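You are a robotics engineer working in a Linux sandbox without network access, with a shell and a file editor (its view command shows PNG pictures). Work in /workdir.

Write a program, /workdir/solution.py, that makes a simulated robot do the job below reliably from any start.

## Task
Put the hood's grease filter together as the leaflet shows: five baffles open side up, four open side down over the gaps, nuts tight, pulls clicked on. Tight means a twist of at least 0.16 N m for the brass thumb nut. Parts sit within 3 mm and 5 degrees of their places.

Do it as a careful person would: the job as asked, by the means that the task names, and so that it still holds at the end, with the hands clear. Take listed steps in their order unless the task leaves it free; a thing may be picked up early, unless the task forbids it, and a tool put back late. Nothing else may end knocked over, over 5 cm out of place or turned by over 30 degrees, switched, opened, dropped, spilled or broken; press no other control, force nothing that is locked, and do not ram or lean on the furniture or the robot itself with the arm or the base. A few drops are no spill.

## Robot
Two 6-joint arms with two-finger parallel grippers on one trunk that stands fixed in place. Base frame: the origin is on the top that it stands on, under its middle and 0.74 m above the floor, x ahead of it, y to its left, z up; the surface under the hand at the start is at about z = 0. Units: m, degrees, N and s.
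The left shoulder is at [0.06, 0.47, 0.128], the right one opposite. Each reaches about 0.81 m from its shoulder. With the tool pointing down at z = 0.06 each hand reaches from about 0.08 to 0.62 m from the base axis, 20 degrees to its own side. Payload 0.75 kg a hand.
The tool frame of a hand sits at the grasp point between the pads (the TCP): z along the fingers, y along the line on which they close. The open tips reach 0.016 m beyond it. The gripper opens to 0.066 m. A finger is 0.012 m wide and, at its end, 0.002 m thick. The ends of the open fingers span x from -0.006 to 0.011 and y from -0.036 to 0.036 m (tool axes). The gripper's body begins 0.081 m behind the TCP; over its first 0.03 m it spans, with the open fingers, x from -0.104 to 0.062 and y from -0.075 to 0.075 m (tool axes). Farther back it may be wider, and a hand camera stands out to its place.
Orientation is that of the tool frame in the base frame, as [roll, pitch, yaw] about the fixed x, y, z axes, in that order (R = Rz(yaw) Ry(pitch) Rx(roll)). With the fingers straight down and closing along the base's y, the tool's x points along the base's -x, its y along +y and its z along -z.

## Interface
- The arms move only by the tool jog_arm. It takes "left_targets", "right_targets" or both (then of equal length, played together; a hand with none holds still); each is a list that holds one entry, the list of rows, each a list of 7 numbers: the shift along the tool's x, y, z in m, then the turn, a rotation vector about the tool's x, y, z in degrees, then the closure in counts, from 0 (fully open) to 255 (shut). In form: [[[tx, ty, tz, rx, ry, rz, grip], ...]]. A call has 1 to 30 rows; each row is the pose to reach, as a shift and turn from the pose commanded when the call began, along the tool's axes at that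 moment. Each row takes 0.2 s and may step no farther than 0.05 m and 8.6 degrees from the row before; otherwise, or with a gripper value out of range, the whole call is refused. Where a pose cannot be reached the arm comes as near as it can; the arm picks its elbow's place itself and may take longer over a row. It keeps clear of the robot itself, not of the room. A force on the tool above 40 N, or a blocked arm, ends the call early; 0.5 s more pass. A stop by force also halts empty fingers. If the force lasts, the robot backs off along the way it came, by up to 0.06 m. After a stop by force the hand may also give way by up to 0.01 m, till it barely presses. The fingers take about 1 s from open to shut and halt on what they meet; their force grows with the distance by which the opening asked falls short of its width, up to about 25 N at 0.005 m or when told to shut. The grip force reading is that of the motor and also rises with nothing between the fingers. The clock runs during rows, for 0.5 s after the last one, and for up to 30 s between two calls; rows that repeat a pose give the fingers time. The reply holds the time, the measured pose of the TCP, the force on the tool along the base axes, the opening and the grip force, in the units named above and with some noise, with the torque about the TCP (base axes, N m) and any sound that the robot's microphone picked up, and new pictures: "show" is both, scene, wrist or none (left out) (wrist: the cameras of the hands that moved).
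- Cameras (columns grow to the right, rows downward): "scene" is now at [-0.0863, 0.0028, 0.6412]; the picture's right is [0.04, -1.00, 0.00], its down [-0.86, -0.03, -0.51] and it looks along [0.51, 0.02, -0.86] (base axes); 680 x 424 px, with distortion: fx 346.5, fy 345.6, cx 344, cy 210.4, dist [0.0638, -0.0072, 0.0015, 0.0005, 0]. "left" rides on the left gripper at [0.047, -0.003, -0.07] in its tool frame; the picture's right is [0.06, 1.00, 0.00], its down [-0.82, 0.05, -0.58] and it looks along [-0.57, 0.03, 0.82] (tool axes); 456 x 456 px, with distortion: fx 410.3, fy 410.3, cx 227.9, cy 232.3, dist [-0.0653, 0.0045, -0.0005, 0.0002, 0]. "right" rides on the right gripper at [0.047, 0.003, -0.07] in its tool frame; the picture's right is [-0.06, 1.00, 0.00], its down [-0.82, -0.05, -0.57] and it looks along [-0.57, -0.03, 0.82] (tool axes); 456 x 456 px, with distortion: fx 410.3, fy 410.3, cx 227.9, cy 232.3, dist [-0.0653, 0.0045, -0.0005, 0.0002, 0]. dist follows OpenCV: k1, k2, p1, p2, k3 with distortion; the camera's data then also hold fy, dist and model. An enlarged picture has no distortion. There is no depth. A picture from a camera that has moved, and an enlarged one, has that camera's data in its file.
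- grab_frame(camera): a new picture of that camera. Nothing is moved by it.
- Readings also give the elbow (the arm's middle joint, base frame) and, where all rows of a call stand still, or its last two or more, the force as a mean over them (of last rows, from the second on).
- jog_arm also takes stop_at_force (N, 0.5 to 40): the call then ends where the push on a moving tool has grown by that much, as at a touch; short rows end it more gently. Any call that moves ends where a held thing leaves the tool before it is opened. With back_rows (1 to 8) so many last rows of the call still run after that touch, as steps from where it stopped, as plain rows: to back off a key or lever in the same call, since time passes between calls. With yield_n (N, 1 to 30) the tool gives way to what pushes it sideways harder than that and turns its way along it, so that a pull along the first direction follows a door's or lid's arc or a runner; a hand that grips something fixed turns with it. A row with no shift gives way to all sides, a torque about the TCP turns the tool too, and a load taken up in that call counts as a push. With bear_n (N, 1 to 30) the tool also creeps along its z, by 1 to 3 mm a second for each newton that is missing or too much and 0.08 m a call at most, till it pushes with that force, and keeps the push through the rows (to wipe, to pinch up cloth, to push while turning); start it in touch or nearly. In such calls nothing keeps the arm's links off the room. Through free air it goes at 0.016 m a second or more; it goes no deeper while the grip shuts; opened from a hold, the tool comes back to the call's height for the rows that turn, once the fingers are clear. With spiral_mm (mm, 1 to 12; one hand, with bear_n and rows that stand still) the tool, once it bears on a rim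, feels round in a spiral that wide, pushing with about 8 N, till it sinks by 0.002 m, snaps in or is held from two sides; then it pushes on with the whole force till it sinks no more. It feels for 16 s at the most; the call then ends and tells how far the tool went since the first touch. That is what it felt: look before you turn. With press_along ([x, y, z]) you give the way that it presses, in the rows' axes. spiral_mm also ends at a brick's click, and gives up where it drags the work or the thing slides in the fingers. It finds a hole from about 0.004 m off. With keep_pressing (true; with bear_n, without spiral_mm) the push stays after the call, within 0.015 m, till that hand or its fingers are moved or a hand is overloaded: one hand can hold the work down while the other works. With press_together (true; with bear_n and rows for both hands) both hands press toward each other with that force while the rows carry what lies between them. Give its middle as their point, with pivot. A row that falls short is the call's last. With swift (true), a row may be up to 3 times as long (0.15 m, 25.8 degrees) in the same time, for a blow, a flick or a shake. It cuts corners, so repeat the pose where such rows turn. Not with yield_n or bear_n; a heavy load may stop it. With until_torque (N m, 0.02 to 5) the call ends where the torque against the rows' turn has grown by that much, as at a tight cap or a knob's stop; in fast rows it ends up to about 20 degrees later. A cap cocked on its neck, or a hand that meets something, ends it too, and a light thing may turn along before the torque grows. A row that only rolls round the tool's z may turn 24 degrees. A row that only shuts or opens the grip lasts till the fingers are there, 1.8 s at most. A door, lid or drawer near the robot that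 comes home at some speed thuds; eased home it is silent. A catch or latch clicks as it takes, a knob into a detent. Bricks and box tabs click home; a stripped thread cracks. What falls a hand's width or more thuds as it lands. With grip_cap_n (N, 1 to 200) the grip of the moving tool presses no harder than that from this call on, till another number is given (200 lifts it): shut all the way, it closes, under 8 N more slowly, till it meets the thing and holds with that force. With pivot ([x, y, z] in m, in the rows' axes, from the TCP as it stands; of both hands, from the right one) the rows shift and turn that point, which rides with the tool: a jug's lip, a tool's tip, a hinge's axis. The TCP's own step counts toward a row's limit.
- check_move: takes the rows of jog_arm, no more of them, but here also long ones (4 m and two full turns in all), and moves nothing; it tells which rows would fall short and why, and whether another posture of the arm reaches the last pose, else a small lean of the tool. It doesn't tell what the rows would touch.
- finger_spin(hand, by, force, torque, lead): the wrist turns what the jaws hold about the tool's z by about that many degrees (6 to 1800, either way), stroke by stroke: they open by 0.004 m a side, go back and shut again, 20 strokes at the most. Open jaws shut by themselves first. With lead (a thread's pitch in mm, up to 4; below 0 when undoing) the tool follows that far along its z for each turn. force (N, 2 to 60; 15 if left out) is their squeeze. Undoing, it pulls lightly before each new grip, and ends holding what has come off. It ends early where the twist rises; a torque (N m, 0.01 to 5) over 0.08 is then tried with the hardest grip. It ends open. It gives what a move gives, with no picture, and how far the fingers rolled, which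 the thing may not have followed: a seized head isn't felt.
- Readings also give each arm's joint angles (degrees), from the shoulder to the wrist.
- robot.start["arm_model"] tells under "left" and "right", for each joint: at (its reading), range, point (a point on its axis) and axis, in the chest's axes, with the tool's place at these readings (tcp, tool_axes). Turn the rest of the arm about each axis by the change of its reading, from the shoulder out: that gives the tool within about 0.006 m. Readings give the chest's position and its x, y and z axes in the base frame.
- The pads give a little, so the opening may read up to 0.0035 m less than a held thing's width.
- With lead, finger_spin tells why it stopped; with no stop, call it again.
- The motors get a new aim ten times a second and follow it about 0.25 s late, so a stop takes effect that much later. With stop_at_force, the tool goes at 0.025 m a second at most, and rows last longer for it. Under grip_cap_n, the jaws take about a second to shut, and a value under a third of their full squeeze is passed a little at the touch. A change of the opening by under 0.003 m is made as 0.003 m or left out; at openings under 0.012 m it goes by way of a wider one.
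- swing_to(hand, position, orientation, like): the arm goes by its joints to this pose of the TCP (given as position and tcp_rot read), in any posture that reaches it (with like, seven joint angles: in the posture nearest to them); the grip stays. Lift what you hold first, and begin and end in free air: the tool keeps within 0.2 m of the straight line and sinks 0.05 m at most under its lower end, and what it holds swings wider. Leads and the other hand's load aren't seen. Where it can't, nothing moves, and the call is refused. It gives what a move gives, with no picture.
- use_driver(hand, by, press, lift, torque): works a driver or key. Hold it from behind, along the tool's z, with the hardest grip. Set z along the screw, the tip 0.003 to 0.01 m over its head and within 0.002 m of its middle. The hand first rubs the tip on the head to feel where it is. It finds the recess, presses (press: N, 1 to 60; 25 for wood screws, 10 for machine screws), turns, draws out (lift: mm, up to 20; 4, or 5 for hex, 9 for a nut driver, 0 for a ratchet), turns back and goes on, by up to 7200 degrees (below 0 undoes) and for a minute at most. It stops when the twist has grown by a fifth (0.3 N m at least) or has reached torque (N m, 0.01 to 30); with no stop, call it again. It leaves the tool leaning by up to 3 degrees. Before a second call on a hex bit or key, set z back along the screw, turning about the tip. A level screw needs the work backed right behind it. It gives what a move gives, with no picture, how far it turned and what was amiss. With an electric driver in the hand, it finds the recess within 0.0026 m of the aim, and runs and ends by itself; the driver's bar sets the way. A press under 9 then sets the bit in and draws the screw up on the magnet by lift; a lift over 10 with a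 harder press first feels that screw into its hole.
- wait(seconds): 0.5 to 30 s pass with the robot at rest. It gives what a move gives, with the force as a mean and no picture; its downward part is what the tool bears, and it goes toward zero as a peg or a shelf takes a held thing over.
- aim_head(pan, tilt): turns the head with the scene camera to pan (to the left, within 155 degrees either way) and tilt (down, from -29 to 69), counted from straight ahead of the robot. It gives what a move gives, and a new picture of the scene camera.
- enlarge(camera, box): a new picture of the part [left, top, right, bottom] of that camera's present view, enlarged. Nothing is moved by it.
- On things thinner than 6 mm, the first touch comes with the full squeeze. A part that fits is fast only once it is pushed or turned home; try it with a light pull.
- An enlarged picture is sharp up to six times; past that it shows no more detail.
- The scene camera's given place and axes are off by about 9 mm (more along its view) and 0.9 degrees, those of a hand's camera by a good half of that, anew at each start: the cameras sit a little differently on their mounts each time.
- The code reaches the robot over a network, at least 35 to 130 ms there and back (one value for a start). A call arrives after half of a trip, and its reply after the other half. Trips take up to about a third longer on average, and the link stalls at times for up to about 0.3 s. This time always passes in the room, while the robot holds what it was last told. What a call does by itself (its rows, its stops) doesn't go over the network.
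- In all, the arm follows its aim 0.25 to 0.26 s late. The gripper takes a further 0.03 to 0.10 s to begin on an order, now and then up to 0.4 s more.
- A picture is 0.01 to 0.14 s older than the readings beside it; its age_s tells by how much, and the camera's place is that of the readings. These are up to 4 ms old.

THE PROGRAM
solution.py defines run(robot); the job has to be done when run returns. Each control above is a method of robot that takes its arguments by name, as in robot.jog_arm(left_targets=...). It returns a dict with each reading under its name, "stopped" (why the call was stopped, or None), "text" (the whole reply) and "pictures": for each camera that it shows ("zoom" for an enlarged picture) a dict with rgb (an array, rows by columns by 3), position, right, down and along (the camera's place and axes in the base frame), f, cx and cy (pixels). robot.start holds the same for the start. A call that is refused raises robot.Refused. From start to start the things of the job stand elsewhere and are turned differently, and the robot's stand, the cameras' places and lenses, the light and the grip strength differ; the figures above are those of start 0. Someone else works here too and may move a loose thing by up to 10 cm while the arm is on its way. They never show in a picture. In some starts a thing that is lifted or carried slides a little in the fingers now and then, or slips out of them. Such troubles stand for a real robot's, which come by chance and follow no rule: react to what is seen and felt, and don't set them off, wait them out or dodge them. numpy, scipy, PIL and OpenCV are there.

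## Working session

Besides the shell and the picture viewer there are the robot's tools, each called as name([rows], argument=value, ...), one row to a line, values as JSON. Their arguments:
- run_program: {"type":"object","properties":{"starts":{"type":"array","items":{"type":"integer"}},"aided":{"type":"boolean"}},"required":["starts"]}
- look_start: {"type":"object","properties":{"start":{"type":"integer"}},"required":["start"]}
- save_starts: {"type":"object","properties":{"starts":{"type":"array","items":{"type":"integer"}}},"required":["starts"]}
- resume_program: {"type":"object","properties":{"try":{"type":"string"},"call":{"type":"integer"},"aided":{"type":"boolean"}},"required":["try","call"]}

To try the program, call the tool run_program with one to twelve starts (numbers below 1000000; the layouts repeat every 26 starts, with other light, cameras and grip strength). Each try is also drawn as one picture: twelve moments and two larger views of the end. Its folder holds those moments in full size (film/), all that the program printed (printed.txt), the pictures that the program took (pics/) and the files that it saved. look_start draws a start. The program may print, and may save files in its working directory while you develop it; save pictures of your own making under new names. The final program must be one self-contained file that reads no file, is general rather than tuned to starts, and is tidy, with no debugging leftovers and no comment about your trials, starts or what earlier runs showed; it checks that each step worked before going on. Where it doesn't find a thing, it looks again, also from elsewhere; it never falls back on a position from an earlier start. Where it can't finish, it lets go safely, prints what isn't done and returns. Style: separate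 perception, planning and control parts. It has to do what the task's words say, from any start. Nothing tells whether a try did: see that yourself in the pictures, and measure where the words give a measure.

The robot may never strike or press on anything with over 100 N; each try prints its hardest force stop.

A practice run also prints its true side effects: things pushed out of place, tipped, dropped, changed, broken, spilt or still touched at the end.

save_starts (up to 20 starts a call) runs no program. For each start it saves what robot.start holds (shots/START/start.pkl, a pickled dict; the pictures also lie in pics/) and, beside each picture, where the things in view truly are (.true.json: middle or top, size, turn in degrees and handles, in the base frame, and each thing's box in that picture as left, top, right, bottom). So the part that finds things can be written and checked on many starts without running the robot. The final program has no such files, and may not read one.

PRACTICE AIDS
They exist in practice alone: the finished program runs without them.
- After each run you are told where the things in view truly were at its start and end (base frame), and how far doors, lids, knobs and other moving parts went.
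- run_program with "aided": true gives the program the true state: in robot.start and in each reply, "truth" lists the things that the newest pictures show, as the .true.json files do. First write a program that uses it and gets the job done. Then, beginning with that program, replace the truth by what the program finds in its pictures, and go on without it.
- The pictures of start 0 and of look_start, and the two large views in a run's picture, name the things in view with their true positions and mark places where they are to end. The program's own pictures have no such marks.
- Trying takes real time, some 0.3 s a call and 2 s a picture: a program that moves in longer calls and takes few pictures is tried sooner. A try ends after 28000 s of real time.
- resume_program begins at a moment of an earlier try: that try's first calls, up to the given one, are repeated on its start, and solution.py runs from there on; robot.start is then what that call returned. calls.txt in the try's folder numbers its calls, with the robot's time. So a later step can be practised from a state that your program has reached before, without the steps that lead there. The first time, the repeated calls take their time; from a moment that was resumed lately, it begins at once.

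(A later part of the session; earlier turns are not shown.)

```bash
cd /workdir; cat src/j_job.py dev/helpers.py dev/load.py dev/ctx.sh dev/summ.py dev/edit.py dev/pm.py dev/mm.py
```

```text
# ======================================================================================
# The job
# ======================================================================================

class Job:
    """Works through the leaflet's steps, one move at a time, and plans anew after each."""

    MOST_SETBACKS, MOST_MOVES = 10, 24
    PARTS = (BARS, MATS, BAFFLES, NUTS, PULLS)

    def __init__(self, robot):
        self.bench = Bench(robot.start)
        link = Link(robot, self.bench.hands)
        self.eyes = Eyes(link, self.bench)
        self.finder, self.planner = Finder(self.eyes), Planner(self.bench)
        self.skills = Skills(link, self.bench, self.eyes, self.finder, self.planner)
        self.steps = leaflet_steps()
        self.prepared, self.drawn = 0, False
        self.thing = self.seat = None
        self.searched_for = set()

    def open_seats(self):
        """The seats that are not done, step by step."""
        steps = [[seat for seat in step if not seat.done] for step in self.steps]
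        return [step for step in steps if step]

    def work(self):
        """Goes on until all is done, or until one seat has taken too many tries."""
        preparations = [self.find_frame, *(functools.partial(self.calibrate, side) for side in SIDES), self.survey,
                        self.draw_frame]
        setbacks = moves = 0
        while self.open_seats() and setbacks <= self.MOST_SETBACKS and moves <= self.MOST_MOVES:
            left = sum(map(len, self.open_seats())) - self.prepared
            try:
                if self.prepared < len(preparations):
                    preparations[self.prepared]()
                    self.prepared += 1
                else:
                    self.advance()
            except Setback as setback:
                print(f"Trying again: {setback}.")
                setbacks += 1
                self.recover()
            moves += 1
            if sum(map(len, self.open_seats())) - self.prepared < left:
                setbacks = moves = 0

    def finish(self):
        """Puts down what is still held, takes the hands away and tells what isn't done."""
        for side in SIDES:
            for _ in range(3):
                try:
                    if self.bench.held(side):
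                        self.skills.set_down(side, self.bench.held(side), self.planner.spot(side, self.bench.held(side)))
                    self.skills.park(side)
                    break
                except Setback:
                    self.recover()
        undone = [seat.name for step in self.open_seats() for seat in step]
        print("Not done: " + ", ".join(undone) + "." if undone else "The grease filter is put together.")

    # --- getting ready

    def find_frame(self):
        for side in SIDES:
            self.skills.park(side)
        for areas in ([box((0.15, 0.55), (-0.33, 0.33), (0,))], Finder.TILES):
            self.finder.search([FRAMES], areas, 0.65)
        if not self.bench.frame.found:
            raise Setback("the frame doesn't show")
        self.finder.find_leaflet()

    def calibrate(self, side):
        """Looks at the frame from several postures, which shows how the arm and its camera truly stand."""
        arm = self.skills.arms[side]
        outward, seen = arm.hand.linkage.outward, 0
        for opening, (x, y), distance, yaw, lean in ((66, (0, 0.05), 0.34, 0, 10), (50, (0.02, 0.02), 0.26, -40, 5),
                                                     (None, (0.06, 0.08), 0.22, 35, -5), (None, (-0.06, 0.06), 0.22, -80, 15),
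                                                     (None, (0.03, 0.1), 0.2, 0, -10)):
            point = carry(self.bench.frame.pose(), [(x, y * outward, 0.02)])[0]
            arm.ask_opening(opening * MM if opening else FULL_OPENING)
            self.skills.go_to(side, self.planner.viewpoint(side, point, distance, [yaw * outward * DEG], lean * DEG))
            view = self.eyes.from_hand(side)
            if opening:
                self.eyes.see_fingers(view, side)
            seen += self.eyes.see(view, self.bench.frame, 0.6)
        if seen < 3:
            raise Setback(f"the {side} hand's camera doesn't show the frame")

    def survey(self):
        for side in SIDES:
            self.skills.park(side)
        self.finder.search(self.PARTS, Finder.TILES, 0.7)
        self.bench.fixtures += [(BAR_RESTS, bar.pose()) for bar in self.bench.loose(BARS)]

    def draw_frame(self):
        plan = self.planner.frame_pull()
        if plan and not self.drawn:
            self.drawn = True
            self.skills.draw_frame(*plan)

    # --- the work

    def advance(self):
        """Makes the next move: fastens a part that lies on its seat, goes on with a held one, or picks one up."""
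        seats, *later = self.open_seats()
        laid = next((seat for seat in seats if seat.thing), None)
        side = next((side for side in SIDES if self.bench.held(side)), None)
        if laid:
            self.thing = laid.thing
            (self.skills.screw if laid.kind is NUTS else self.skills.press)(laid)
        elif side:
            self.carry_on(side, self.bench.held(side), self.seat)
        else:
            self.look_for(seats[0].kind)
            self.seat, self.thing, side, tool, place = self.planner.next_pick(seats, sum(later, []))
            self.skills.pick(side, self.thing, tool, place)

    def carry_on(self, side, thing, seat):
        move, plan = self.planner.next_move(side, thing, seat)
        if move == "pass":
            self.skills.pass_on(side, thing, *plan)
        elif move == "set down":
            self.skills.set_down(side, thing, plan)
        elif self.skills.lay_in(side, thing, seat, plan):
            seat.done = not seat.proud

    def look_for(self, kind):
        """Searches for the missing parts of a kind: where they were, all over, and then with the hands' cameras."""
        missing = self.bench.missing(kind)
        if not missing or (self.bench.loose(kind) and self.searched_for.issuperset(missing)):
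            return
        for side in SIDES:
            self.skills.park(side)
        last_seen = [thing.pose()[:3, 3] * [1, 1, 0] for thing in missing if thing.pose()[0, 3]]
        self.finder.search([kind], [point + box((-0.22, 0.22), (-0.24, 0.24), (0,)) for point in last_seen], 0.68)
        self.finder.search([kind], Finder.TILES, 0.68)
        for x, y in ((0.13, 0.63), (0.4, 0.6), (0.6, 0.35), (0.35, 0.33), (0.1, 0.2), (0.32, 0.05)):
            for side in SIDES[::-1]:
                if self.bench.missing(kind):
                    point = np.array([x, y * self.bench.hands[side].linkage.outward, 0])
                    self.skills.go_to(side, self.planner.viewpoint(side, point, 0.34, np.arange(8) * 45 * DEG, 15 * DEG))
                    self.finder.search_view([kind], self.eyes.from_hand(side), 0.62)
        if self.bench.missing(kind):
            for side in SIDES:
                self.skills.park(side)
            self.finder.search([kind], Finder.TILES, 0.55)
        self.searched_for = set(self.bench.missing(kind))
        if not self.bench.loose(kind):
            raise Setback(f"no {kind.name} is to be seen")

    def recover(self):
        """Brings both hands into free air after a setback, and notes a part that has left the fingers."""
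        if self.thing:
            self.thing.setbacks += 1
        for side in sorted(SIDES, key=lambda side: self.bench.held(side) is not None):
            try:
                self.skills.get_clear(side)
            except Setback as setback:
                print(f"While getting clear, {setback}.")


def run(robot):
    job = Job(robot)
    job.work()
    job.finish()
import glob,os,sys,time,pickle,traceback
from mont import mont
np.set_printoptions(suppress=True,linewidth=200,precision=2)
def mmd(g): return np.r_[g[:3]*1000,g[3:]/DEG].round(1)
def P(T): return '(%.0f %.0f %.1f yaw %.1f tilt %.1f)'%(*T[:3,3]*1000,heading(T)/DEG,math.acos(np.clip(T[2,2],-1,1))/DEG)
def draw(fit,k=1,im=None):
    if im is None: im=cv2.resize(fit.view.rgb,None,fx=k,fy=k,interpolation=cv2.INTER_CUBIC)
    if len(fit.chosen) and hasattr(fit,'found') and len(fit.found)==len(fit.chosen):
        for u,v,f in zip(fit.pixels(fit.unknowns,-0.0003),fit.pixels(fit.unknowns,0.0003),fit.found):
            cv2.line(im,tuple((((u+.5)*k-.5)*16).astype(int)),tuple((((v+.5)*k-.5)*16).astype(int)),(0,255,0) if f>.5 else (255,0,0),1,cv2.LINE_AA,4)
    return im
def save(name,im): cv2.imwrite(name,np.ascontiguousarray(im[...,::-1]))
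NAMES={id(k.shape):k.name.split()[-1] for k in KINDS}
class Dbg:
    n=0; t0=time.time(); calls=0; time=0; file=None; view=None; im=None; name=None; row=0; robot=None; fits=[]; stop=None; truth=[]; truth_at=-1; moves=0; frame=None
class Halt(BaseException): pass
def log(*a):
    if Dbg.file is None: Dbg.file=open('log.txt','a')
    print('[%d %.0fs]'%(Dbg.calls,Dbg.time),*a,file=Dbg.file,flush=True)
SHARED={k:v for k,v in globals().items() if isinstance(v,(Shape,Kind))}
class _P(pickle.Pickler):
    def persistent_id(self,o):
        if isinstance(o,(Shape,Kind)):
            for k,v in SHARED.items():
                if v is o: return k
        if o is Dbg.robot and o is not None: return 'robot'
        if isinstance(o,np.ndarray) and o.shape==(8000,4,4): return 'meet'
class _U(pickle.Unpickler):
    def persistent_load(self,k):
        if k=='meet': return Planner(type('B',(),{'hands':0})).meeting_poses
        return Dbg.robot if k=='robot' else SHARED[k]
def checkpoint(job):
    os.makedirs('ck',exist_ok=True)
    w=job.eyes.wide; keep=(w.rgb,w.log,w._maps); w.rgb=w.log=None; w._maps={}
    l=job.eyes.link; r=l.reply; l.reply={k:v for k,v in r.items() if k!='pictures'}
    with open('ck/%04d.pkl'%Dbg.calls,'wb') as f: _P(f).dump(job)
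    w.rgb,w.log,w._maps=keep; l.reply=r
def restore(run,call):
    with open('/workdir/runs/%s/ck/%04d.pkl'%(run,call),'rb') as f: state=_U(f).load()
    Dbg.calls=call
    return state
def wrap_method(cls,name,before=None,after=None):
    f0=getattr(cls,name)
    def f(self,*a,**k):
        if before: before(self,*a,**k)
        t=time.time(); r=f0(self,*a,**k)
        if after: after(self,r,time.time()-t,*a,**k)
        return r
    f.__name__=name; setattr(cls,name,f)
def F(arm): return np.array(arm.link.reply[arm.side+'_force']).round(0)
def instrument(robot,pics=True):
    Dbg.robot=robot
    os.makedirs('fits',exist_ok=True)
    def fitted(self,f,dt,view,camera,body,shape,blockers):
        f.name=body.kind.name.split()[-1] if hasattr(body,'kind') else 'fingers'; f.ch=mmd(offset(inv(f.place(np.zeros(6)))@f.place(f.unknowns)))
        f.im=draw(f) if pics else None
        if Dbg.view is not view: Dbg.view,Dbg.im,Dbg.name,Dbg.row=view,view.rgb.copy(),'fits/%04d%s.jpg'%(Dbg.calls,'H' if view.size[0]>460 else ''),0
        Dbg.fits.append(f)
    wrap_method(Belief,'fit',after=fitted)
    def show(f,tag):
        log('   ',tag,'H' if f.view.size[0]>460 else 'w',f.name,'%.2f ext %.0f u %.1f'%(f.support,f.extent,norm(f.unknowns)),f.ch,'of',' '.join('%.2f/%.0f'%(g.support,g.merit) for g in Dbg.fits),'(#%d)'%[g is f for g in Dbg.fits].index(True)); Dbg.fits=[]
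        if pics:
            m=(f.im!=f.view.rgb).any(2); Dbg.im[m]=f.im[m]; Dbg.row+=1
            cv2.putText(Dbg.im,'c%d %s %s %.2f'%(Dbg.calls,tag,f.name,f.support),(4,14+13*Dbg.row),0,0.4,(255,255,0),1); cv2.imwrite(Dbg.name,Dbg.im[...,::-1],[cv2.IMWRITE_JPEG_QUALITY,90])
    wrap_method(Belief,'accept',before=lambda self,f:show(f,'ok'))
    def flush(*a,**k):
        if Dbg.fits: show(max(Dbg.fits,key=lambda f:f.merit),'NO')
    for c,n in ((Eyes,'see'),(Eyes,'see_fingers'),(Finder,'confirm'),(Finder,'_verify')): wrap_method(c,n,after=flush)
    wrap_method(Finder,'_best',before=lambda self,v,t,places,*a:(flush(),log('  try',t.kind.name,P(places[0]))))
    c0=Link.call
    def call(self,name,**kw):
        flush()
        try: r=c0(self,name,**kw)
        except Exception as e:
            log('REFUSED',name,e); raise
        Dbg.calls+=1; Dbg.time=r.get('time',Dbg.time)
        if r.get('truth') and name in('enlarge','grab_frame'):
            tr=r['truth']; tr=tr['things'] if isinstance(tr,dict) else tr
            if Dbg.truth_at!=Dbg.moves: Dbg.truth=[]
            Dbg.truth=Dbg.truth+tr; Dbg.truth_at=Dbg.moves
        if name in('jog_arm','swing_to'): Dbg.moves+=1
        if r.get('stopped'): log('STOPPED',name,r['stopped'])
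        extra=[l for l in r['text'].split('\n') if not l.startswith(('time','left_','right_','chest','head pan','left joints','right joints'))]
        if extra and name not in('enlarge','grab_frame','check_move','aim_head','swing_to'): log('TEXT',name,extra)
        return r
    Link.call=call
    def versus(self,r,dt,side,thing,*a):
        if Dbg.truth_at!=Dbg.moves: return
        key=thing.kind.name.split()[-1]; p=thing.pose()[:3,3]*1000
        c=[t for t in Dbg.truth if key in t['name']]
        Dbg.frame=next((t for t in Dbg.truth if 'frame' in t['name']),Dbg.frame)
        if not c or not Dbg.frame: return
        t=min(c,key=lambda t:norm(np.array(t['centre'])*1000-p))
        fe=self.frame.pose()[:3,3]*1000-np.array(Dbg.frame['centre'])*[1000,1000,0]
        z=carry(thing.pose(),thing.shape.corners)[:,2]*1000
        log('  TRUTH',key,'err',(p-np.array(t['centre'])*1000-fe).round(1),'frame err',fe.round(1),'foot/top err',(np.array([z.min(),z.max()])-np.array(t['foot_top_z'])*1000).round(1),'true rel',((np.array(t['centre'])-Dbg.frame['centre'])*1000+[0,0,25]).round(),'yaw',t['yaw'],Dbg.frame['yaw'],'tilt',t['tilt'])
    wrap_method(Skills,'watch',after=versus); wrap_method(Skills,'sits',after=versus)
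    def world(self,*a,**k):
        for t in self.bench.things: log('  thing',t.kind.name,P(t.pose()) if t.found else 'MISSING')
    wrap_method(Job,'survey',after=world)
    def step(self):
        checkpoint(self); log('CK real %.0f cpu %.0f'%(time.time()-Dbg.t0,time.process_time()),'open',[len(s) for s in self.open_seats()])
        if Dbg.stop and Dbg.stop(self): raise Halt
    for n in ('advance','survey','draw_frame'): wrap_method(Job,n,before=step)
    wrap_method(Job,'calibrate',after=lambda self,r,dt,s:log('calibrated',s,self.bench.belief.mean[self.bench.hands[s].zeros]/DEG,'cam',mmd(self.bench.belief.mean[self.bench.hands[s].camera.block]),'head',mmd(self.bench.belief.mean[self.eyes.head.block])))
    wrap_method(Job,'recover',before=lambda self:(log('SETBACK',sys.exc_info()[1]),setattr(Dbg,'n',Dbg.n+1)))
    wrap_method(Planner,'next_pick',after=lambda self,r,dt,*a:log('PICK',r[0].name,(r[0].place[:2,3]*1000),r[2],P(r[4]),'grip',mmd(offset(inv(r[4])@r[3]@turn(Y,math.pi))),'%.1fs'%dt))
    wrap_method(Planner,'next_move',after=lambda self,r,dt,s,t,seat:log('MOVE',r[0],s,P(r[1][0] if r[0]=='pass' else r[1]),'held',mmd(offset(inv(t.local())@turn(Y,math.pi))),*(['then',mmd(offset(r[1][2]@turn(Y,math.pi)))] if r[0]=='pass' else []),'%.1fs'%dt))
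    wrap_method(Planner,'frame_pull',after=lambda self,r,dt:log('PULL FRAME',r and (r[0],r[2])))
    wrap_method(Planner,'upright_hand',after=lambda self,r,dt,*a:log('UPRIGHT',r[0],np.degrees(r[1])))
    wrap_method(Thing,'misfit',after=lambda self,r,dt,T:log('  misfit %.1f %.1f'%(r[0]*1000,r[1]*1000),mmd(gap(T,self.pose()))))
    wrap_method(Arm,'learn_sag',before=lambda self:log('  dq',self.side[0],(self.hand.joints-self.goal)/DEG,'bias',self.bias/DEG))
    wrap_method(Arm,'open_to',after=lambda self,r,dt,w:log('  open',self.side[0],'%.0f -> %.1f'%(w*1000,self.hand.opening*1000),F(self),mmd(gap(self.intended(),self.hand.pose()))))
    wrap_method(Arm,'slide',after=lambda self,r,dt,*a,**k:log('  slid',self.side[0],'%.0f'%(self.hand.pose()[2,3]*1000),mmd(gap(a[-1],self.hand.pose())),F(self)))
    wrap_method(Arm,'roll',after=lambda self,r,dt,a,**k:a>0 and log('  roll %.0f'%(self.goal[5]/DEG),'twist %.2f'%self.twist(),'STOP'*r))
    wrap_method(Skills,'_tighten',after=lambda self,r,dt,*a:log('  tightened %.2f'%r,'friction %.2f'%a[2]))
def dev_run(robot,resume=None,stop=None):
    instrument(robot); Dbg.stop=stop
    try:
        job=restore(*resume) if resume else Job(robot)
        job.work(); job.finish(); log('END real %.0f'%(time.time()-Dbg.t0),[len(s) for s in job.open_seats()])
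    except Halt: log('HALT')
    except Exception:
        log('CRASH',traceback.format_exc()); raise
DOWN=rot(Y*math.pi)
def down(x,y,z,yaw=0,lean=0): return pose((x,y,z),rot(Z*yaw*DEG)@rot(-Y*lean*DEG)@DOWN)
"""exec this to get the src modules plus debugging helpers (they live in module 'sol', so that states can be pickled)"""
import glob,os,sys,types
sys.path.insert(0,'/workdir/dev')
sol=sys.modules['sol']=types.ModuleType('sol')
for _f in sorted(glob.glob('/workdir/src/[a-z]_*.py'))+['/workdir/dev/helpers.py']: exec(compile(open(_f).read(),_f,'exec'),sol.__dict__)
globals().update({k:v for k,v in sol.__dict__.items() if not k.startswith('__') and k!='run'})
#!/bin/bash
# ctx.sh RUN from to [filter-out regex]
awk -v a=$2 -v b=$3 '{n=substr($1,2)+0} n>=a && n<=b' /workdir/runs/$1/log.txt | grep -v -E "${4:-xxxx}" | sed -E 's/ +/ /g; s/\[ /[/g; s/ \]/]/g; s/frame err \[[^]]*\] foot.top err \[[^]]*\] //' | cut -c1-${5:-150}
import json,pickle,glob
for s in range(26):
    d=pickle.load(open(f'shots/{s}/start.pkl','rb'))
    T={}
    for c in ['scene','left','right']:
        for t in json.load(open(f'shots/{s}/pics/000_{c}.true.json'))['things']:
            T[(t['name'],tuple(t['centre']))]=t
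    print('==',s,'head',d['head pan, tilt'],'L',d['left_position'],d['left_tcp_rot'],'R',d['right_position'],d['right_tcp_rot'], d['pictures']['scene']['position'])
    by={}
    for (n,c),t in T.items(): by.setdefault(n,[]).append((*c,t['yaw'],t['tilt']))
    for n,v in by.items():
        if n=='filter baffle': print('  ',n,len(v),[(a[0],a[1],int(a[3]),int(a[4])) for a in v])
        else: print('  ',n,v)
def sub(p,*pairs):
    p='/workdir/src/'+p if '/' not in p else p
    s=open(p).read()
    for a,b in pairs:
        assert s.count(a)==1,(p,a,s.count(a))
        s=s.replace(a,b)
    open(p,'w').write(s)
def cut(p,a,b,new):
    p='/workdir/src/'+p if '/' not in p else p
    s=open(p).read(); assert s.count(a)==1,(a,s.count(a)); i=s.index(a); j=s.index(b,i) if b else len(s); open(p,'w').write(s[:i]+new+s[j:])
import sys,glob,re,cv2
from mont import mont
def pics(run):
    """map call number -> picture file"""
    calls=[l.split() for l in open('/workdir/runs/%s/calls.txt'%run)]
    files=sorted(glob.glob('/workdir/runs/%s/pics/*.png'%run),key=lambda f:int(f.split('/')[-1].split('_')[0]))
    files=[f for f in files if not f.split('/')[-1].startswith('000_')]
    ns=[int(c[0]) for c in calls if c[3] in('enlarge','grab_frame','aim_head')]
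    return dict(zip(ns[::-1],files[::-1]))
if __name__=='__main__':
    # pm.py run cols scale calls...
    m=pics(sys.argv[1]); ims=[]
    for n in sys.argv[4:]:
        im=cv2.imread(m[int(n)])[...,::-1].copy(); cv2.putText(im,n,(3,14),0,0.5,(255,0,0),1); ims.append(im)
    mont(ims,int(sys.argv[2]),'a.png',float(sys.argv[3]))
import sys,cv2,numpy as np
from mont import mont
# usage: mm.py out cols scale files...
out,cols,scale=sys.argv[1],int(sys.argv[2]),float(sys.argv[3])
ims=[]
for f in sys.argv[4:]:
    im=cv2.imread(f)[...,::-1].copy()
    cv2.putText(im,f.split('/')[-1][:-4],(3,14),0,0.5,(255,0,0),1)
    ims.append(im)
mont(ims,cols,out,scale)
```

```bash
cd /workdir; ls runs | tail -30; ls runs/025_start28 runs/025_start28/film; cat runs/025_start28/printed.txt | tail -20
```

```text
015_start0
016_start0
017_start0
018_start0
019_start0
020_start0
021_start0
022_start27
022_start28
022_start30
022_start35
023_start0
023_start27
023_start28
023_start30
024_start0
024_start27
024_start28
024_start30
025_start0
025_start27
025_start28
025_start30
025_start35
025_start36
025_start37
025_start38
026_start28
027_start28
028_start28
runs/025_start28:
calls.txt
ck
film
film.png
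fits
log.txt
pics
printed.txt
solution.py

runs/025_start28/film:
00_0s.png
01_40s.png
02_66s.png
03_93s.png
04_132s.png
05_190s.png
06_267s.png
07_372s.png
08_515s.png
09_601s.png
10_706s.png
11_806s.png
Trying again: the right arm stopped: stopped in row 16 (right hand): the held thing left the tool; the commanded pose is now the measured one.
Trying again: the clamp bar doesn't go into its seat.
Trying again: the right arm stopped: stopped in row 5 (right hand): the force on the tool passed its limit at 40 N (the readings are from after the stop); the commanded pose is now the measured one.
Trying again: the thumb nut isn't on its stud.
```

View /workdir/start0/pics/000_scene.png

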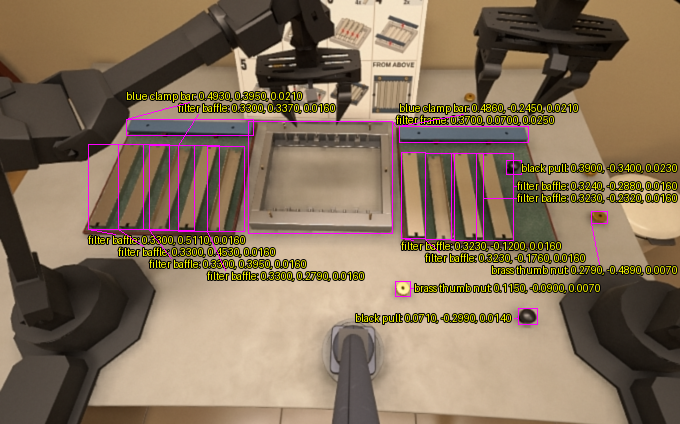

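View /workdir/runs/025_start28/film.png

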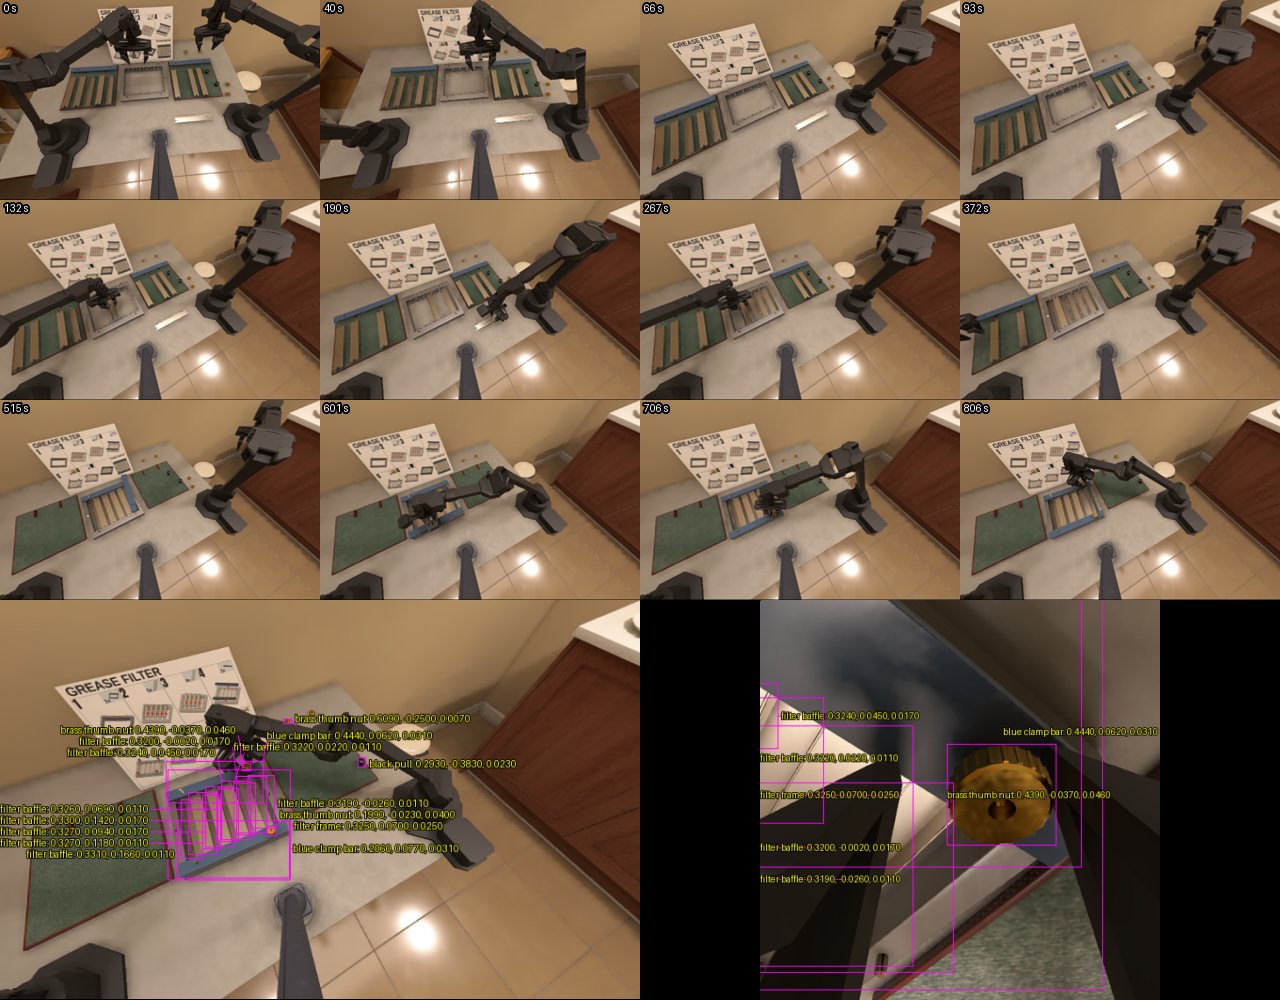

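```bash
cd /workdir; dev/ctx.sh 025_start28 40 112 "xxx" 170 | head -150
```

```text
[43 66s] try clamp bar (491 -255 18.0 yaw -90.0 tilt 0.0)
[43 66s] ok H bar 0.98 ext 75 u 0.8 [-1.5 -2.4 3.3 -0. -0. 0.2] of 0.98/45 (#0)
[44 66s] try clamp bar (494 391 18.0 yaw -90.0 tilt 0.0)
[44 66s] ok H bar 0.95 ext 79 u 1.0 [-7.4 -4.6 0.6 -0. 0. 0.2] of 0.95/45 (#0)
[45 66s] try mat (368 389 0.0 yaw 0.0 tilt 0.0)
[45 66s] ok H mat 0.93 ext 61 u 1.2 [-3.7 6.1 -1. -0.1 -0. 0.1] of 0.93/32 (#0)
[46 66s] try mat (366 -254 0.0 yaw 0.0 tilt 0.0)
[46 66s] ok H mat 0.98 ext 64 u 0.9 [1.1 -0.2 0.5 -0. 0. -0.2] of 0.98/38 (#0)
[47 66s] try baffle (324 -239 16.0 yaw 0.0 tilt 0.0)
[47 66s] ok H baffle 0.92 ext 108 u 0.8 [0.3 1.3 -0.1 -0. 0.1 0.3] of 0.67/38 0.92/58 (#1)
[48 66s] try baffle (329 330 16.0 yaw 0.0 tilt 0.0)
[48 66s] ok H baffle 0.92 ext 93 u 1.5 [-3. -7.4 -0.2 0. 0. 0.] of 0.72/41 0.92/49 (#1)
[49 66s] try baffle (318 272 16.0 yaw 0.0 tilt 0.0)
[49 66s] ok H baffle 0.90 ext 130 u 1.5 [8. 6.4 0. 0. -0. -0.1] of 0.90/66 0.72/31 (#0)
[50 66s] try baffle (324 -127 16.0 yaw 0.0 tilt 0.0)
[50 66s] ok H baffle 0.93 ext 107 u 0.8 [-0.1 3. -0.1 -0. 0. 0.2] of 0.63/31 0.93/58 (#1)
[51 66s] try baffle (324 -296 16.0 yaw 0.0 tilt 0.0)
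[51 66s] ok H baffle 0.87 ext 96 u 0.7 [-0.6 1.9 -0.1 -0. 0. 0.2] of 0.64/34 0.87/47 (#1)
[52 66s] try baffle (329 447 16.0 yaw 0.0 tilt 0.0)
[52 66s] ok H baffle 0.90 ext 93 u 1.2 [-3.3 -5.6 0. 0. 0. 0.] of 0.70/40 0.90/48 (#1)
[53 66s] try baffle (317 389 16.0 yaw 0.0 tilt 0.0)
[53 66s] ok H baffle 0.74 ext 128 u 1.1 [-4.5 5.2 0. -0. -0. -0.1] of 0.74/45 0.65/24 (#0)
[54 66s] try baffle (318 505 16.0 yaw 0.0 tilt 0.0)
[54 66s] NO H baffle 0.61 ext 126 u 1.0 [-5.3 4.4 0.2 0. 0. 0.2] of 0.61/28 0.64/23 (#0)
[55 66s] try baffle (329 505 16.0 yaw 0.0 tilt 0.0)
[55 66s] NO H baffle 0.65 ext 128 u 2.0 [-15.8 4.4 0.4 0. 0. -0.3] of 0.65/31 0.64/22 (#0)
[56 66s] try baffle (85 -194 7.0 yaw -90.0 tilt 0.0)
[56 66s] ok H baffle 0.88 ext 119 u 0.7 [6. 0.4 -0.2 0. 0. -0.1] of 0.88/59 0.64/28 (#0)
[57 66s] try baffle (357 506 16.0 yaw 0.0 tilt 0.0)
[57 66s] ok H baffle 0.91 ext 83 u 3.4 [-30.9 -3.1 -0.2 0. 0. 0.1] of 0.62/21 0.91/36 (#1)
[58 66s] try thumb nut (601 -352 6.5 yaw 0.0 tilt 0.0)
[58 66s] ok H nut 0.93 ext 74 u 1.9 [-0.5 -8.3 -0. 0.3 1. -0.1] of 0.93/38 0.66/24 0.70/25 0.72/12 0.82/28 0.77/24 0.71/20 0.76/24 0.73/12 0.80/37 (#0)
[59 66s] try thumb nut (603 -248 6.5 yaw 0.0 tilt 0.0)
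[59 66s] ok H nut 0.91 ext 82 u 1.4 [2.7 -4.3 -0. 0.3 1. -0.] of 0.91/42 0.65/25 0.73/31 0.59/11 0.83/30 0.82/29 0.86/36 0.80/27 0.81/22 0.71/29 (#0)
[60 66s] try thumb nut (288 -456 6.5 yaw 0.0 tilt 0.0)
[60 66s] ok H nut 0.87 ext 79 u 1.1 [0.1 -4.2 -0.1 0.5 0.5 0.] of 0.87/38 0.53/12 0.40/2 0.76/22 0.74/26 0.76/28 0.75/25 0.75/20 0.36/-3 0.45/-0 (#0)
[61 66s] try thumb nut (218 -433 6.5 yaw 0.0 tilt 0.0)
[61 66s] ok H nut 0.89 ext 89 u 1.3 [0.1 -4.6 -0.1 0.7 0.6 0.] of 0.89/44 0.55/14 0.73/17 0.72/17 0.73/25 0.75/25 0.76/25 0.72/19 0.35/-5 0.50/4 (#0)
[62 66s] try pull (387 -341 23.0 yaw 0.0 tilt 0.0)
[62 66s] ok H pull 0.98 ext 67 u 2.4 [4.4 -8.8 0.1 0.7 1.3 0.] of 0.98/36 0.53/15 0.58/5 0.57/17 0.54/5 0.99/10 0.62/12 0.48/-2 0.38/-10 0.66/28 (#0)
[63 66s] try pull (283 -375 23.0 yaw 0.0 tilt 0.0)
[63 66s] ok H pull 0.94 ext 68 u 2.3 [4.3 -8.6 0.1 0.9 1. 0.] of 0.94/34 0.58/19 0.58/5 0.37/-6 0.43/-7 0.92/5 0.59/10 0.42/-3 0.48/5 0.64/27 (#0)
[63 66s] thing frame (365 68 -0.0 yaw -0.3 tilt 0.1)
[63 66s] thing leaflet (540 67 -0.1 yaw -0.3 tilt 1.8)
[63 66s] thing clamp bar (488 -256 20.5 yaw -90.3 tilt 0.0)
[63 66s] thing clamp bar (492 396 19.4 yaw -90.3 tilt 0.0)
[63 66s] thing mat (365 395 -0.0 yaw -0.2 tilt 0.0)
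[63 66s] thing mat (366 -254 0.0 yaw -0.3 tilt 0.0)
[63 66s] thing baffle (324 -240 16.1 yaw -0.4 tilt 180.0)
[63 66s] thing baffle (327 337 16.0 yaw -0.2 tilt 180.0)
[63 66s] thing baffle (327 279 16.0 yaw -0.2 tilt 0.0)
[63 66s] thing baffle (324 -128 16.1 yaw -0.4 tilt 180.0)
[63 66s] thing baffle (323 -296 16.1 yaw -0.4 tilt 180.0)
[63 66s] thing baffle (327 453 16.0 yaw -0.2 tilt 180.0)
[63 66s] thing baffle (314 395 16.0 yaw -0.3 tilt 0.0)
[63 66s] thing baffle (85 -197 6.9 yaw -90.3 tilt 0.0)
[63 66s] thing baffle (328 511 16.1 yaw -0.2 tilt 180.0)
[63 66s] thing thumb nut (600 -358 6.5 yaw 0.0 tilt 1.0)
[63 66s] thing thumb nut (604 -251 6.5 yaw 0.0 tilt 1.0)
[63 66s] thing thumb nut (287 -458 6.5 yaw 0.0 tilt 0.7)
[63 66s] thing thumb nut (217 -436 6.4 yaw 0.0 tilt 0.9)
[63 66s] thing pull (390 -349 23.0 yaw 0.0 tilt 1.4)
[63 66s] thing pull (287 -383 23.0 yaw 0.0 tilt 1.4)
[63 66s] CK real 211 cpu 31 open [5, 4, 2, 4, 2]
[63 66s] PULL FRAME ('left', np.float64(0.04))
[66 99s] ok w frame 0.85 ext 219 u 1.4 [1.4 -0.4 0.2 0.1 -0.2 -0.] of 0.85/101 0.85/102 (#0)
[67 102s] slid l 35 [-0.8 -0.6 -0.1 -0.3 -0.1 -0.2] [-2. 2. 1.]
[68 103s] open l 0 -> 37.6 [-1. 3. 4.] [-0.4 0.1 -1.4 -0.1 -0.1 -0.3]
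[69 105s] slid l 34 [10. 2.3 -1.2 -0.1 -0.6 0.8] [6. -6. -3.]
[70 106s] slid l 34 [10.1 2.3 -1.3 -0. -0.5 0.8] [7. -6. -2.]
[71 108s] slid l 34 [-0. -0. -0.1 -0.1 -0. -0.] [-4. 6. 2.]
[72 109s] open l 54 -> 54.6 [-2. 4. 0.] [1.3 -1.3 0.8 -0.3 -0.2 -0.1]
[73 110s] slid l 104 [1. 0.4 -1.1 0.2 -0.1 0.1] [0. -1. -3.]
[74 110s] ok H frame 0.87 ext 218 u 1.1 [0.6 4.1 -0.1 -0. -0. 0.6] of 0.87/106 0.89/111 (#0)
[75 110s] ok w frame 0.87 ext 217 u 2.5 [0.1 -2.4 0.1 -0. -0.1 0.] of 0.87/103 0.88/108 (#0)
[75 110s] CK real 245 cpu 32 open [5, 4, 2, 4, 2]
[75 110s] PICK lower baffle [0. 0.] left (315 395 16.0 yaw -0.2 tilt 0.0) grip [4. 0. 12. 0. -0. -0.] 1.0s
[77 116s] try baffle (315 395 16.0 yaw -0.2 tilt 0.0)
[77 116s] ok w baffle 0.74 ext 89 u 0.5 [-1.7 -1.6 0.2 -0.1 -0.1 -0.2] of 0.74/32 0.93/23 (#0)
[78 117s] slid l 57 [1. 0.2 0.6 -0.3 -0.2 0.1] [1. 0. 3.]
[79 117s] ok w baffle 0.66 ext 96 u 0.7 [1.4 -0. -0.2 0.2 -0.6 0.3] of 0.58/19 0.66/27 (#1)
[79 117s] dq l [0.25 -0.09 0.09 -0.27 -0.27 0.35] bias [0. 0. 0. 0. 0. 0.]
[80 119s] slid l 29 [0.6 0.2 0.8 -0. -0.2 -0.] [-0. 0. 2.]
[81 120s] open l 0 -> 31.4 [-2. 1. 5.] [0.3 0.5 -0.1 0.1 -0. 0.1]
[82 122s] slid l 104 [0.8 0.2 -0.6 0.3 0.4 0.1] [2. -0. -3.]
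[83 122s] NO w frame 0.00 ext 0 u 0.0 [0. 0. 0. 0. 0. 0.] of 0.00/-0 (#0)
[83 122s] ok w baffle 0.66 ext 83 u 1.3 [0.2 0.1 1.2 0.3 0.1 0.] of 0.66/22 0.63/20 (#0)
[83 122s] TRUTH baffle err [-13.7 -1.7 0.2] true rel [1. 321. 93.] yaw -90.0 -89.0 tilt 0
[83 122s] CK real 265 cpu 33 open [5, 4, 2, 4, 2]
[83 122s] MOVE seat left (327 74 11.0 yaw 0.4 tilt 0.1) held [4.4 -0.1 11.6 -0.3 -0.3 -0.] 0.3s
[85 125s] ok w frame 0.73 ext 15 u 0.9 [-0.7 0.6 -0.4 0.1 0.1 0.1] of 0.73/5 (#0)
[85 125s] ok w baffle 0.66 ext 83 u 0.6 [0.2 -0. 0. -0.1 0.1 -0.] of 0.66/23 0.64/21 (#0)
[85 125s] TRUTH baffle err [-16.4 -2.7 0.] true rel [17. 2. 91.] yaw -90.0 -89.0 tilt 0
[86 127s] slid l 52 [0.6 -0. 0.4 0. -0.1 -0.1] [1. -0. 1.]
[88 127s] ok w frame 0.85 ext 85 u 1.0 [-1.1 -2.3 0.6 -0. -0. -0.] of 0.85/32 0.85/40 (#1)
[88 127s] ok w baffle 0.59 ext 82 u 0.9 [-0. -0. 0. -0.1 -0. 0.] of 0.59/16 0.63/21 (#0)
[88 127s] ok H frame 0.88 ext 267 u 2.6 [1.2 2. -0.1 -0. -0. -0.1] of 0.88/130 0.89/135 (#0)
[88 127s] ok H baffle 0.86 ext 65 u 2.2 [12.9 0.1 1.4 -0. 1.7 -0.1] of 0.64/17 0.86/28 (#1)
[88 127s] TRUTH baffle err [-2.3 -0.2 0.1] true rel [17. 2. 41.] yaw -90.0 -89.0 tilt 0
[88 127s] dq l [0.03 0.04 -0.15 0.11 0.06 0.1] bias [0.15 -0.06 0.05 -0.16 -0.16 0.21]
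[88 127s] misfit 14.8 4.1 [14.7 1.8 1.1 0.1 1.6 0.]
[89 129s] slid l 47 [-0.6 0.5 -3.1 0.2 0.3 0.2] [5. -7. -2.]
[90 129s] ok w frame 0.74 ext 105 u 1.3 [-0.2 -0.4 0.4 -0. -0.1 -0.1] of 0.74/37 0.76/39 (#0)
[90 129s] ok w baffle 0.75 ext 71 u 2.2 [2.8 -0.2 -1. 0.1 -2.2 0.] of 0.75/23 0.67/23 (#0)
[90 129s] TRUTH baffle err [1. 0.8 -1.7] true rel [1. 0. 37.] yaw -89.0 -89.0 tilt 1
[90 129s] dq l [-0.03 0.33 0.09 -0.07 -0.13 -0.16] bias [0.17 -0.03 -0.04 -0.1 -0.13 0.28]
[90 129s] misfit 2.2 -1.1 [2. 0.8 -4.7 0.3 -1.9 0.]
[91 131s] slid l 55 [-0.4 -1.8 3.9 -0.2 -0.2 -0.] [-2. 4. -1.]
[92 131s] ok w frame 0.88 ext 85 u 0.6 [-0.2 0.2 -0.1 0. 0. 0.] of 0.88/42 0.89/43 (#0)
[92 131s] ok w baffle 0.85 ext 63 u 0.5 [0. -0. -0. -0. 0.1 0.] of 0.85/30 0.79/28 (#0)
[92 131s] TRUTH baffle err [0.9 -0. -1.1] true rel [-1. -2. 45.] yaw -90.0 -89.0 tilt 1
[92 131s] dq l [-0.18 -0.18 -0.48 0.1 0.45 -0.2] bias [0.15 0.17 0.02 -0.14 -0.2 0.18]
[92 131s] misfit 2.1 4.2 [-0.2 -2. 3.9 -0.2 -0.2 -0.]
[93 132s] slid l 51 [-0.2 -0.3 -0.2 -0.1 -0.1 -0.1] [0. -0. 0.]
[94 132s] ok w frame 0.88 ext 93 u 1.0 [-0.1 0.3 0. 0. -0. 0.] of 0.88/46 0.91/49 (#0)
[94 132s] ok w baffle 0.85 ext 65 u 0.2 [0.1 -0. -0. -0. 0. 0.] of 0.85/31 0.77/27 (#0)
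[94 132s] TRUTH baffle err [0.9 -0.2 -0.9] true rel [-1. 0. 41.] yaw -90.0 -89.0 tilt 1
[94 132s] dq l [-0. -0.15 0.23 -0.06 -0.23 0.22] bias [0.04 0.06 -0.27 -0.08 0.07 0.06]
[94 132s] misfit 0.6 0.1 [-0.2 -0.2 0.1 -0.2 -0. -0.2]
[95 134s] slid l 39 [-0.1 0.3 0.5 0.2 0.1 -0.1] [0. -0. 4.]
[96 134s] ok w frame 0.87 ext 47 u 0.6 [-0.1 -0. -0.1 0. 0. 0.] of 0.87/23 0.87/23 (#0)
[96 134s] ok w baffle 0.80 ext 70 u 0.7 [-0.1 0. -0.9 -0. 3.5 -0.] of 0.49/7 0.80/29 (#1)
[96 134s] TRUTH baffle err [0.8 0.4 -1.] true rel [-1. 0. 28.] yaw -90.0 -89.0 tilt 4
[96 134s] misfit 0.7 6.5 [-0.2 0.5 0. 0.1 3.5 -0.1]
[97 139s] slid l 37 [0.2 -0. -1.4 0. -0.1 0.] [3. -5. -2.]
[98 139s] ok w frame 0.86 ext 80 u 0.9 [-0.2 -0.3 -0.1 -0. -0. -0.] of 0.86/38 0.87/39 (#0)
[98 139s] ok w baffle 0.76 ext 84 u 1.5 [-4.2 0. -0.1 -0. 0.3 0.] of 0.76/30 0.83/37 (#0)
[98 139s] TRUTH baffle err [-3.7 -0.1 -0.5] true rel [0. 0. 26.] yaw -89.0 -89.0 tilt 2
[98 139s] misfit 3.7 -1.0 [-3.7 -0.1 -1.5 -0. 0.3 0.1]
[99 141s] slid l 22 [-2.1 -0.7 0.5 0.2 -0.1 0.] [-2. 2. 6.]
[100 141s] ok w frame 0.70 ext 50 u 0.7 [0.1 0.2 0.1 0. 0. 0.] of 0.70/16 0.70/16 (#0)
[100 141s] ok w baffle 0.81 ext 66 u 0.7 [0.2 -0. -0. 0. 0. 0.] of 0.81/28 0.75/30 (#0)
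[100 141s] TRUTH baffle err [-3. 0.2 -1.3] true rel [1. -1. 11.] yaw -89.0 -89.0 tilt 0
[100 141s] misfit 2.2 0.3 [-2. -0.8 0.2 0.2 -0. 0.1]
[100 141s] misfit 2.2 0.3 [-2. -0.8 0.2 0.2 -0. 0.1]
[101 142s] open l 40 -> 40.6 [-0. 0. 2.] [-0.9 0.3 -1.3 0.2 0.1 -0.1]
[102 144s] slid l 103 [-0.3 0.7 -2.2 0.3 0.1 0.2] [1. -1. -4.]
[104 144s] ok w frame 0.82 ext 210 u 1.8 [-0.2 -1.2 0.4 -0.1 -0. 0.2] of 0.82/90 0.82/92 (#0)
[104 144s] ok w baffle 0.84 ext 92 u 1.7 [0.9 -0.1 -0.2 -0. -0.4 -0.] of 0.84/40 0.88/41 (#0)
[104 144s] ok H frame 0.87 ext 254 u 0.7 [0.1 0.2 -0. 0. 0. -0.1] of 0.87/123 0.88/126 (#0)
[104 144s] ok H baffle 0.74 ext 44 u 0.6 [0. -0.1 -0.1 0. -0. 0.] of 0.74/16 0.85/21 (#0)
[104 144s] misfit 0.7 0.6 [0.7 -0.2 -0.1 0. -0.4 0.]
[104 144s] TRUTH baffle err [-1. 1. -0.] true rel [1. -1. 11.] yaw -89.0 -89.0 tilt 0
[104 144s] CK real 324 cpu 36 open [4, 4, 2, 4, 2]
[104 144s] PICK lower baffle [0. -96.] left (328 278 16.0 yaw -0.1 tilt 0.0) grip [4. 0. 12. 0. -0. 0.] 0.8s
[106 148s] try baffle (328 278 16.0 yaw -0.1 tilt 0.0)
[106 148s] ok w baffle 0.93 ext 88 u 0.6 [0.8 -0.4 0.5 -0.1 -0.1 -0.1] of 0.93/48 0.93/21 (#0)
[107 150s] slid l 56 [-1.1 -0.1 0.2 0.2 -0. -0.1] [0. 0. 3.]
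[108 150s] ok w baffle 0.81 ext 98 u 1.2 [1. -0.2 0.2 -0. -0.1 0.1] of 0.81/41 0.82/41 (#0)
[108 150s] dq l [-0.2 -0.1 0.11 0.2 0.1 -0.21] bias [0.04 -0.03 -0.13 -0.11 -0.07 0.19]
```

```bash
cd /workdir; ls runs/025_start36/pics | head -8; ls runs/025_start36/ck | tr '\n' ' '; head -c 600 runs/025_start36/calls.txt; echo; grep -l finger_spin runs/*/solution.py; grep -n "TRUTH baffle" runs/025_start36/log.txt | sed -E 's/ +/ /g; s/frame err \[[^]]*\] foot.top err \[[^]]*\] //' | cut -c1-120 | tail -45
```

```text
000_left.json
000_left.png
000_right.json
000_right.png
000_scene.json
000_scene.png
008_zoom.json
008_zoom.png
0069.pkl 0120.pkl 0132.pkl 0140.pkl 0159.pkl 0167.pkl 0212.pkl 0257.pkl 0302.pkl 1 0.9 s swing_to
2 6.0 s jog_arm
3 6.8 s jog_arm
4 7.7 s swing_to
5 11.2 s jog_arm
6 11.3 s enlarge
7 12.7 s enlarge
8 13.0 s enlarge
9 13.2 s enlarge
10 13.5 s enlarge
11 13.7 s enlarge
12 14.0 s enlarge
13 14.4 s enlarge
14 14.7 s enlarge
15 16.5 s aim_head
16 16.7 s enlarge
17 16.8 s enlarge
18 18.3 s aim_head
19 18.5 s enlarge
20 18.7 s enlarge
21 20.5 s aim_head
22 20.6 s enlarge
23 20.8 s enlarge
24 20.9 s enlarge
25 21.1 s enlarge
26 30.8 s aim_head
27 30.9 s enlarge
28 31.2 s enlarge
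29 31.4 s enlarge
30 33.5 s aim_head
31 33.6 s enlarge
32 33.9 s enlarge
33 36.0 s aim_head
34 36.1 s e
runs/016_start0/solution.py
runs/017_start0/solution.py
runs/027_start28/solution.py
326:[202 245s] TRUTH baffle err [-1.8 -0.7 0.5] true rel [ -3. -48. 40.] yaw -90.0 -89.0 tilt 0
332:[204 247s] TRUTH baffle err [ 4.1 -1.2 -0.8] true rel [ 1. -46. 40.] yaw -89.0 -89.0 tilt 0
338:[206 249s] TRUTH baffle err [ 4.5 -1.4 -0.8] true rel [ -3. -47. 39.] yaw -89.0 -89.0 tilt 0
344:[208 251s] TRUTH baffle err [ 4. -0.7 -0.5] true rel [ -2. -48. 31.] yaw -89.0 -89.0 tilt 2
349:[210 256s] TRUTH baffle err [ 4.6 -0.9 -0.8] true rel [ -3. -48. 31.] yaw -89.0 -89.0 tilt 2
358:[214 261s] TRUTH baffle err [ 4.4 -1.4 -0.4] true rel [ -3. -47. 90.] yaw -90.0 -89.0 tilt 0
364:[217 263s] TRUTH baffle err [-0.7 -1.2 0.1] true rel [ -4. -47. 44.] yaw -90.0 -89.0 tilt 0
370:[219 265s] TRUTH baffle err [-2.5 -0.6 0.2] true rel [ 0. -47. 39.] yaw -89.0 -89.0 tilt 1
376:[221 267s] TRUTH baffle err [-1.9 -0.5 -0.1] true rel [ 3. -48. 38.] yaw -89.0 -89.0 tilt 1
382:[223 269s] TRUTH baffle err [-2.1 -1. 0.5] true rel [ 4. -48. 31.] yaw -89.0 -89.0 tilt 2
387:[225 272s] TRUTH baffle err [-6.2 -1.4 -0.8] true rel [ 3. -48. 29.] yaw -90.0 -89.0 tilt 4
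392:[227 274s] TRUTH baffle err [ 3.7 -0.7 -1. ] true rel [ 2. -47. 57.] yaw -90.0 -89.0 tilt 3
398:[230 276s] TRUTH baffle err [-1.2 -0.7 2.2] true rel [ -4. -46. 40.] yaw -90.0 -89.0 tilt 0
404:[232 278s] TRUTH baffle err [ 4.1 -0.7 -0.6] true rel [ 2. -47. 39.] yaw -89.0 -89.0 tilt 0
410:[234 280s] TRUTH baffle err [ 4.6 -0.7 -0.5] true rel [ -3. -48. 39.] yaw -89.0 -89.0 tilt 1
416:[236 281s] TRUTH baffle err [ 4.7 -1.3 -0.3] true rel [ -4. -47. 40.] yaw -89.0 -89.0 tilt 1
422:[238 284s] TRUTH baffle err [ 4.4 -1.4 -0. ] true rel [ -5. -47. 31.] yaw -90.0 -89.0 tilt 2
427:[240 288s] TRUTH baffle err [ 5.4 -1.3 -0.3] true rel [ -4. -48. 30.] yaw -89.0 -89.0 tilt 3
432:[242 290s] TRUTH baffle err [ 4.7 -0.8 -0.7] true rel [ -4. -48. 58.] yaw -90.0 -89.0 tilt 3
438:[245 292s] TRUTH baffle err [-0.7 -0.8 0.5] true rel [ -4. -48. 42.] yaw -90.0 -89.0 tilt 1
444:[247 294s] TRUTH baffle err [-1.8 -1.3 0.9] true rel [ 0. -45. 40.] yaw -89.0 -89.0 tilt 0
450:[249 296s] TRUTH baffle err [ 3.4 -1. -1.4] true rel [ 3. -49. 41.] yaw -89.0 -89.0 tilt 2
456:[251 297s] TRUTH baffle err [ 3.6 -1.3 -1. ] true rel [ -4. -46. 39.] yaw -89.0 -89.0 tilt 1
462:[253 299s] TRUTH baffle err [ 3.5 -1.5 -0.7] true rel [ -1. -48. 31.] yaw -89.0 -89.0 tilt 2
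467:[255 303s] TRUTH baffle err [ 5.7 -1.5 -0.3] true rel [ -3. -47. 29.] yaw -89.0 -89.0 tilt 3
476:[259 308s] TRUTH baffle err [ 5.7 -1.2 -0.3] true rel [ -3. -47. 89.] yaw -90.0 -89.0 tilt 1
482:[262 310s] TRUTH baffle err [-1.4 -1.3 -1.3] true rel [ -3. -48. 42.] yaw -90.0 -89.0 tilt 1
488:[264 312s] TRUTH baffle err [ 4.9 -0.8 -0.1] true rel [ 1. -47. 41.] yaw -89.0 -89.0 tilt 1
494:[266 313s] TRUTH baffle err [ 5.7 -1.3 -0.7] true rel [ -4. -47. 39.] yaw -89.0 -89.0 tilt 1
500:[268 315s] TRUTH baffle err [ 5.5 -1.1 -0.7] true rel [ -4. -47. 39.] yaw -90.0 -89.0 tilt 1
506:[270 317s] TRUTH baffle err [ 5.2 -1.3 -0.6] true rel [ -5. -47. 33.] yaw -90.0 -89.0 tilt 1
511:[272 321s] TRUTH baffle err [ 5.8 -1.4 -0.5] true rel [ -6. -48. 30.] yaw -90.0 -89.0 tilt 3
516:[274 323s] TRUTH baffle err [ 5.1 -1.4 0.3] true rel [ -6. -45. 56.] yaw -90.0 -89.0 tilt 3
522:[277 325s] TRUTH baffle err [-0.7 -0.7 -1.1] true rel [ -6. -47. 42.] yaw -90.0 -89.0 tilt 0
528:[279 326s] TRUTH baffle err [ 3.9 -0.8 -0.4] true rel [ 1. -46. 40.] yaw -89.0 -89.0 tilt 1
534:[281 328s] TRUTH baffle err [ 4.2 -1.5 -0.6] true rel [ -4. -47. 40.] yaw -90.0 -89.0 tilt 0
540:[283 330s] TRUTH baffle err [ 4.7 -1.3 -0.3] true rel [ -4. -48. 31.] yaw -89.0 -89.0 tilt 2
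545:[285 334s] TRUTH baffle err [ 4.3 -1.1 -0.5] true rel [ -3. -48. 30.] yaw -89.0 -89.0 tilt 3
550:[287 336s] TRUTH baffle err [ 5.2 -2. -0.9] true rel [ -6. -46. 58.] yaw -89.0 -89.0 tilt 3
556:[290 338s] TRUTH baffle err [-1.3 -1.3 -0.4] true rel [ -6. -47. 41.] yaw -90.0 -89.0 tilt 1
562:[292 340s] TRUTH baffle err [ 6.4 -1.2 0.5] true rel [ 1. -47. 41.] yaw -89.0 -89.0 tilt 2
568:[294 342s] TRUTH baffle err [ 5.9 -1. -0.3] true rel [ -4. -47. 39.] yaw -90.0 -89.0 tilt 1
574:[296 344s] TRUTH baffle err [ 6. -0.9 0.3] true rel [ -5. -45. 39.] yaw -89.0 -89.0 tilt 0
580:[298 346s] TRUTH baffle err [ 5.2 -2. -0.1] true rel [ -5. -47. 29.] yaw -90.0 -89.0 tilt 3
585:[300 350s] TRUTH baffle err [ 6.4 -0.3 -0.5] true rel [ -6. -50. 28.] yaw -90.0 -89.0 tilt 4
```

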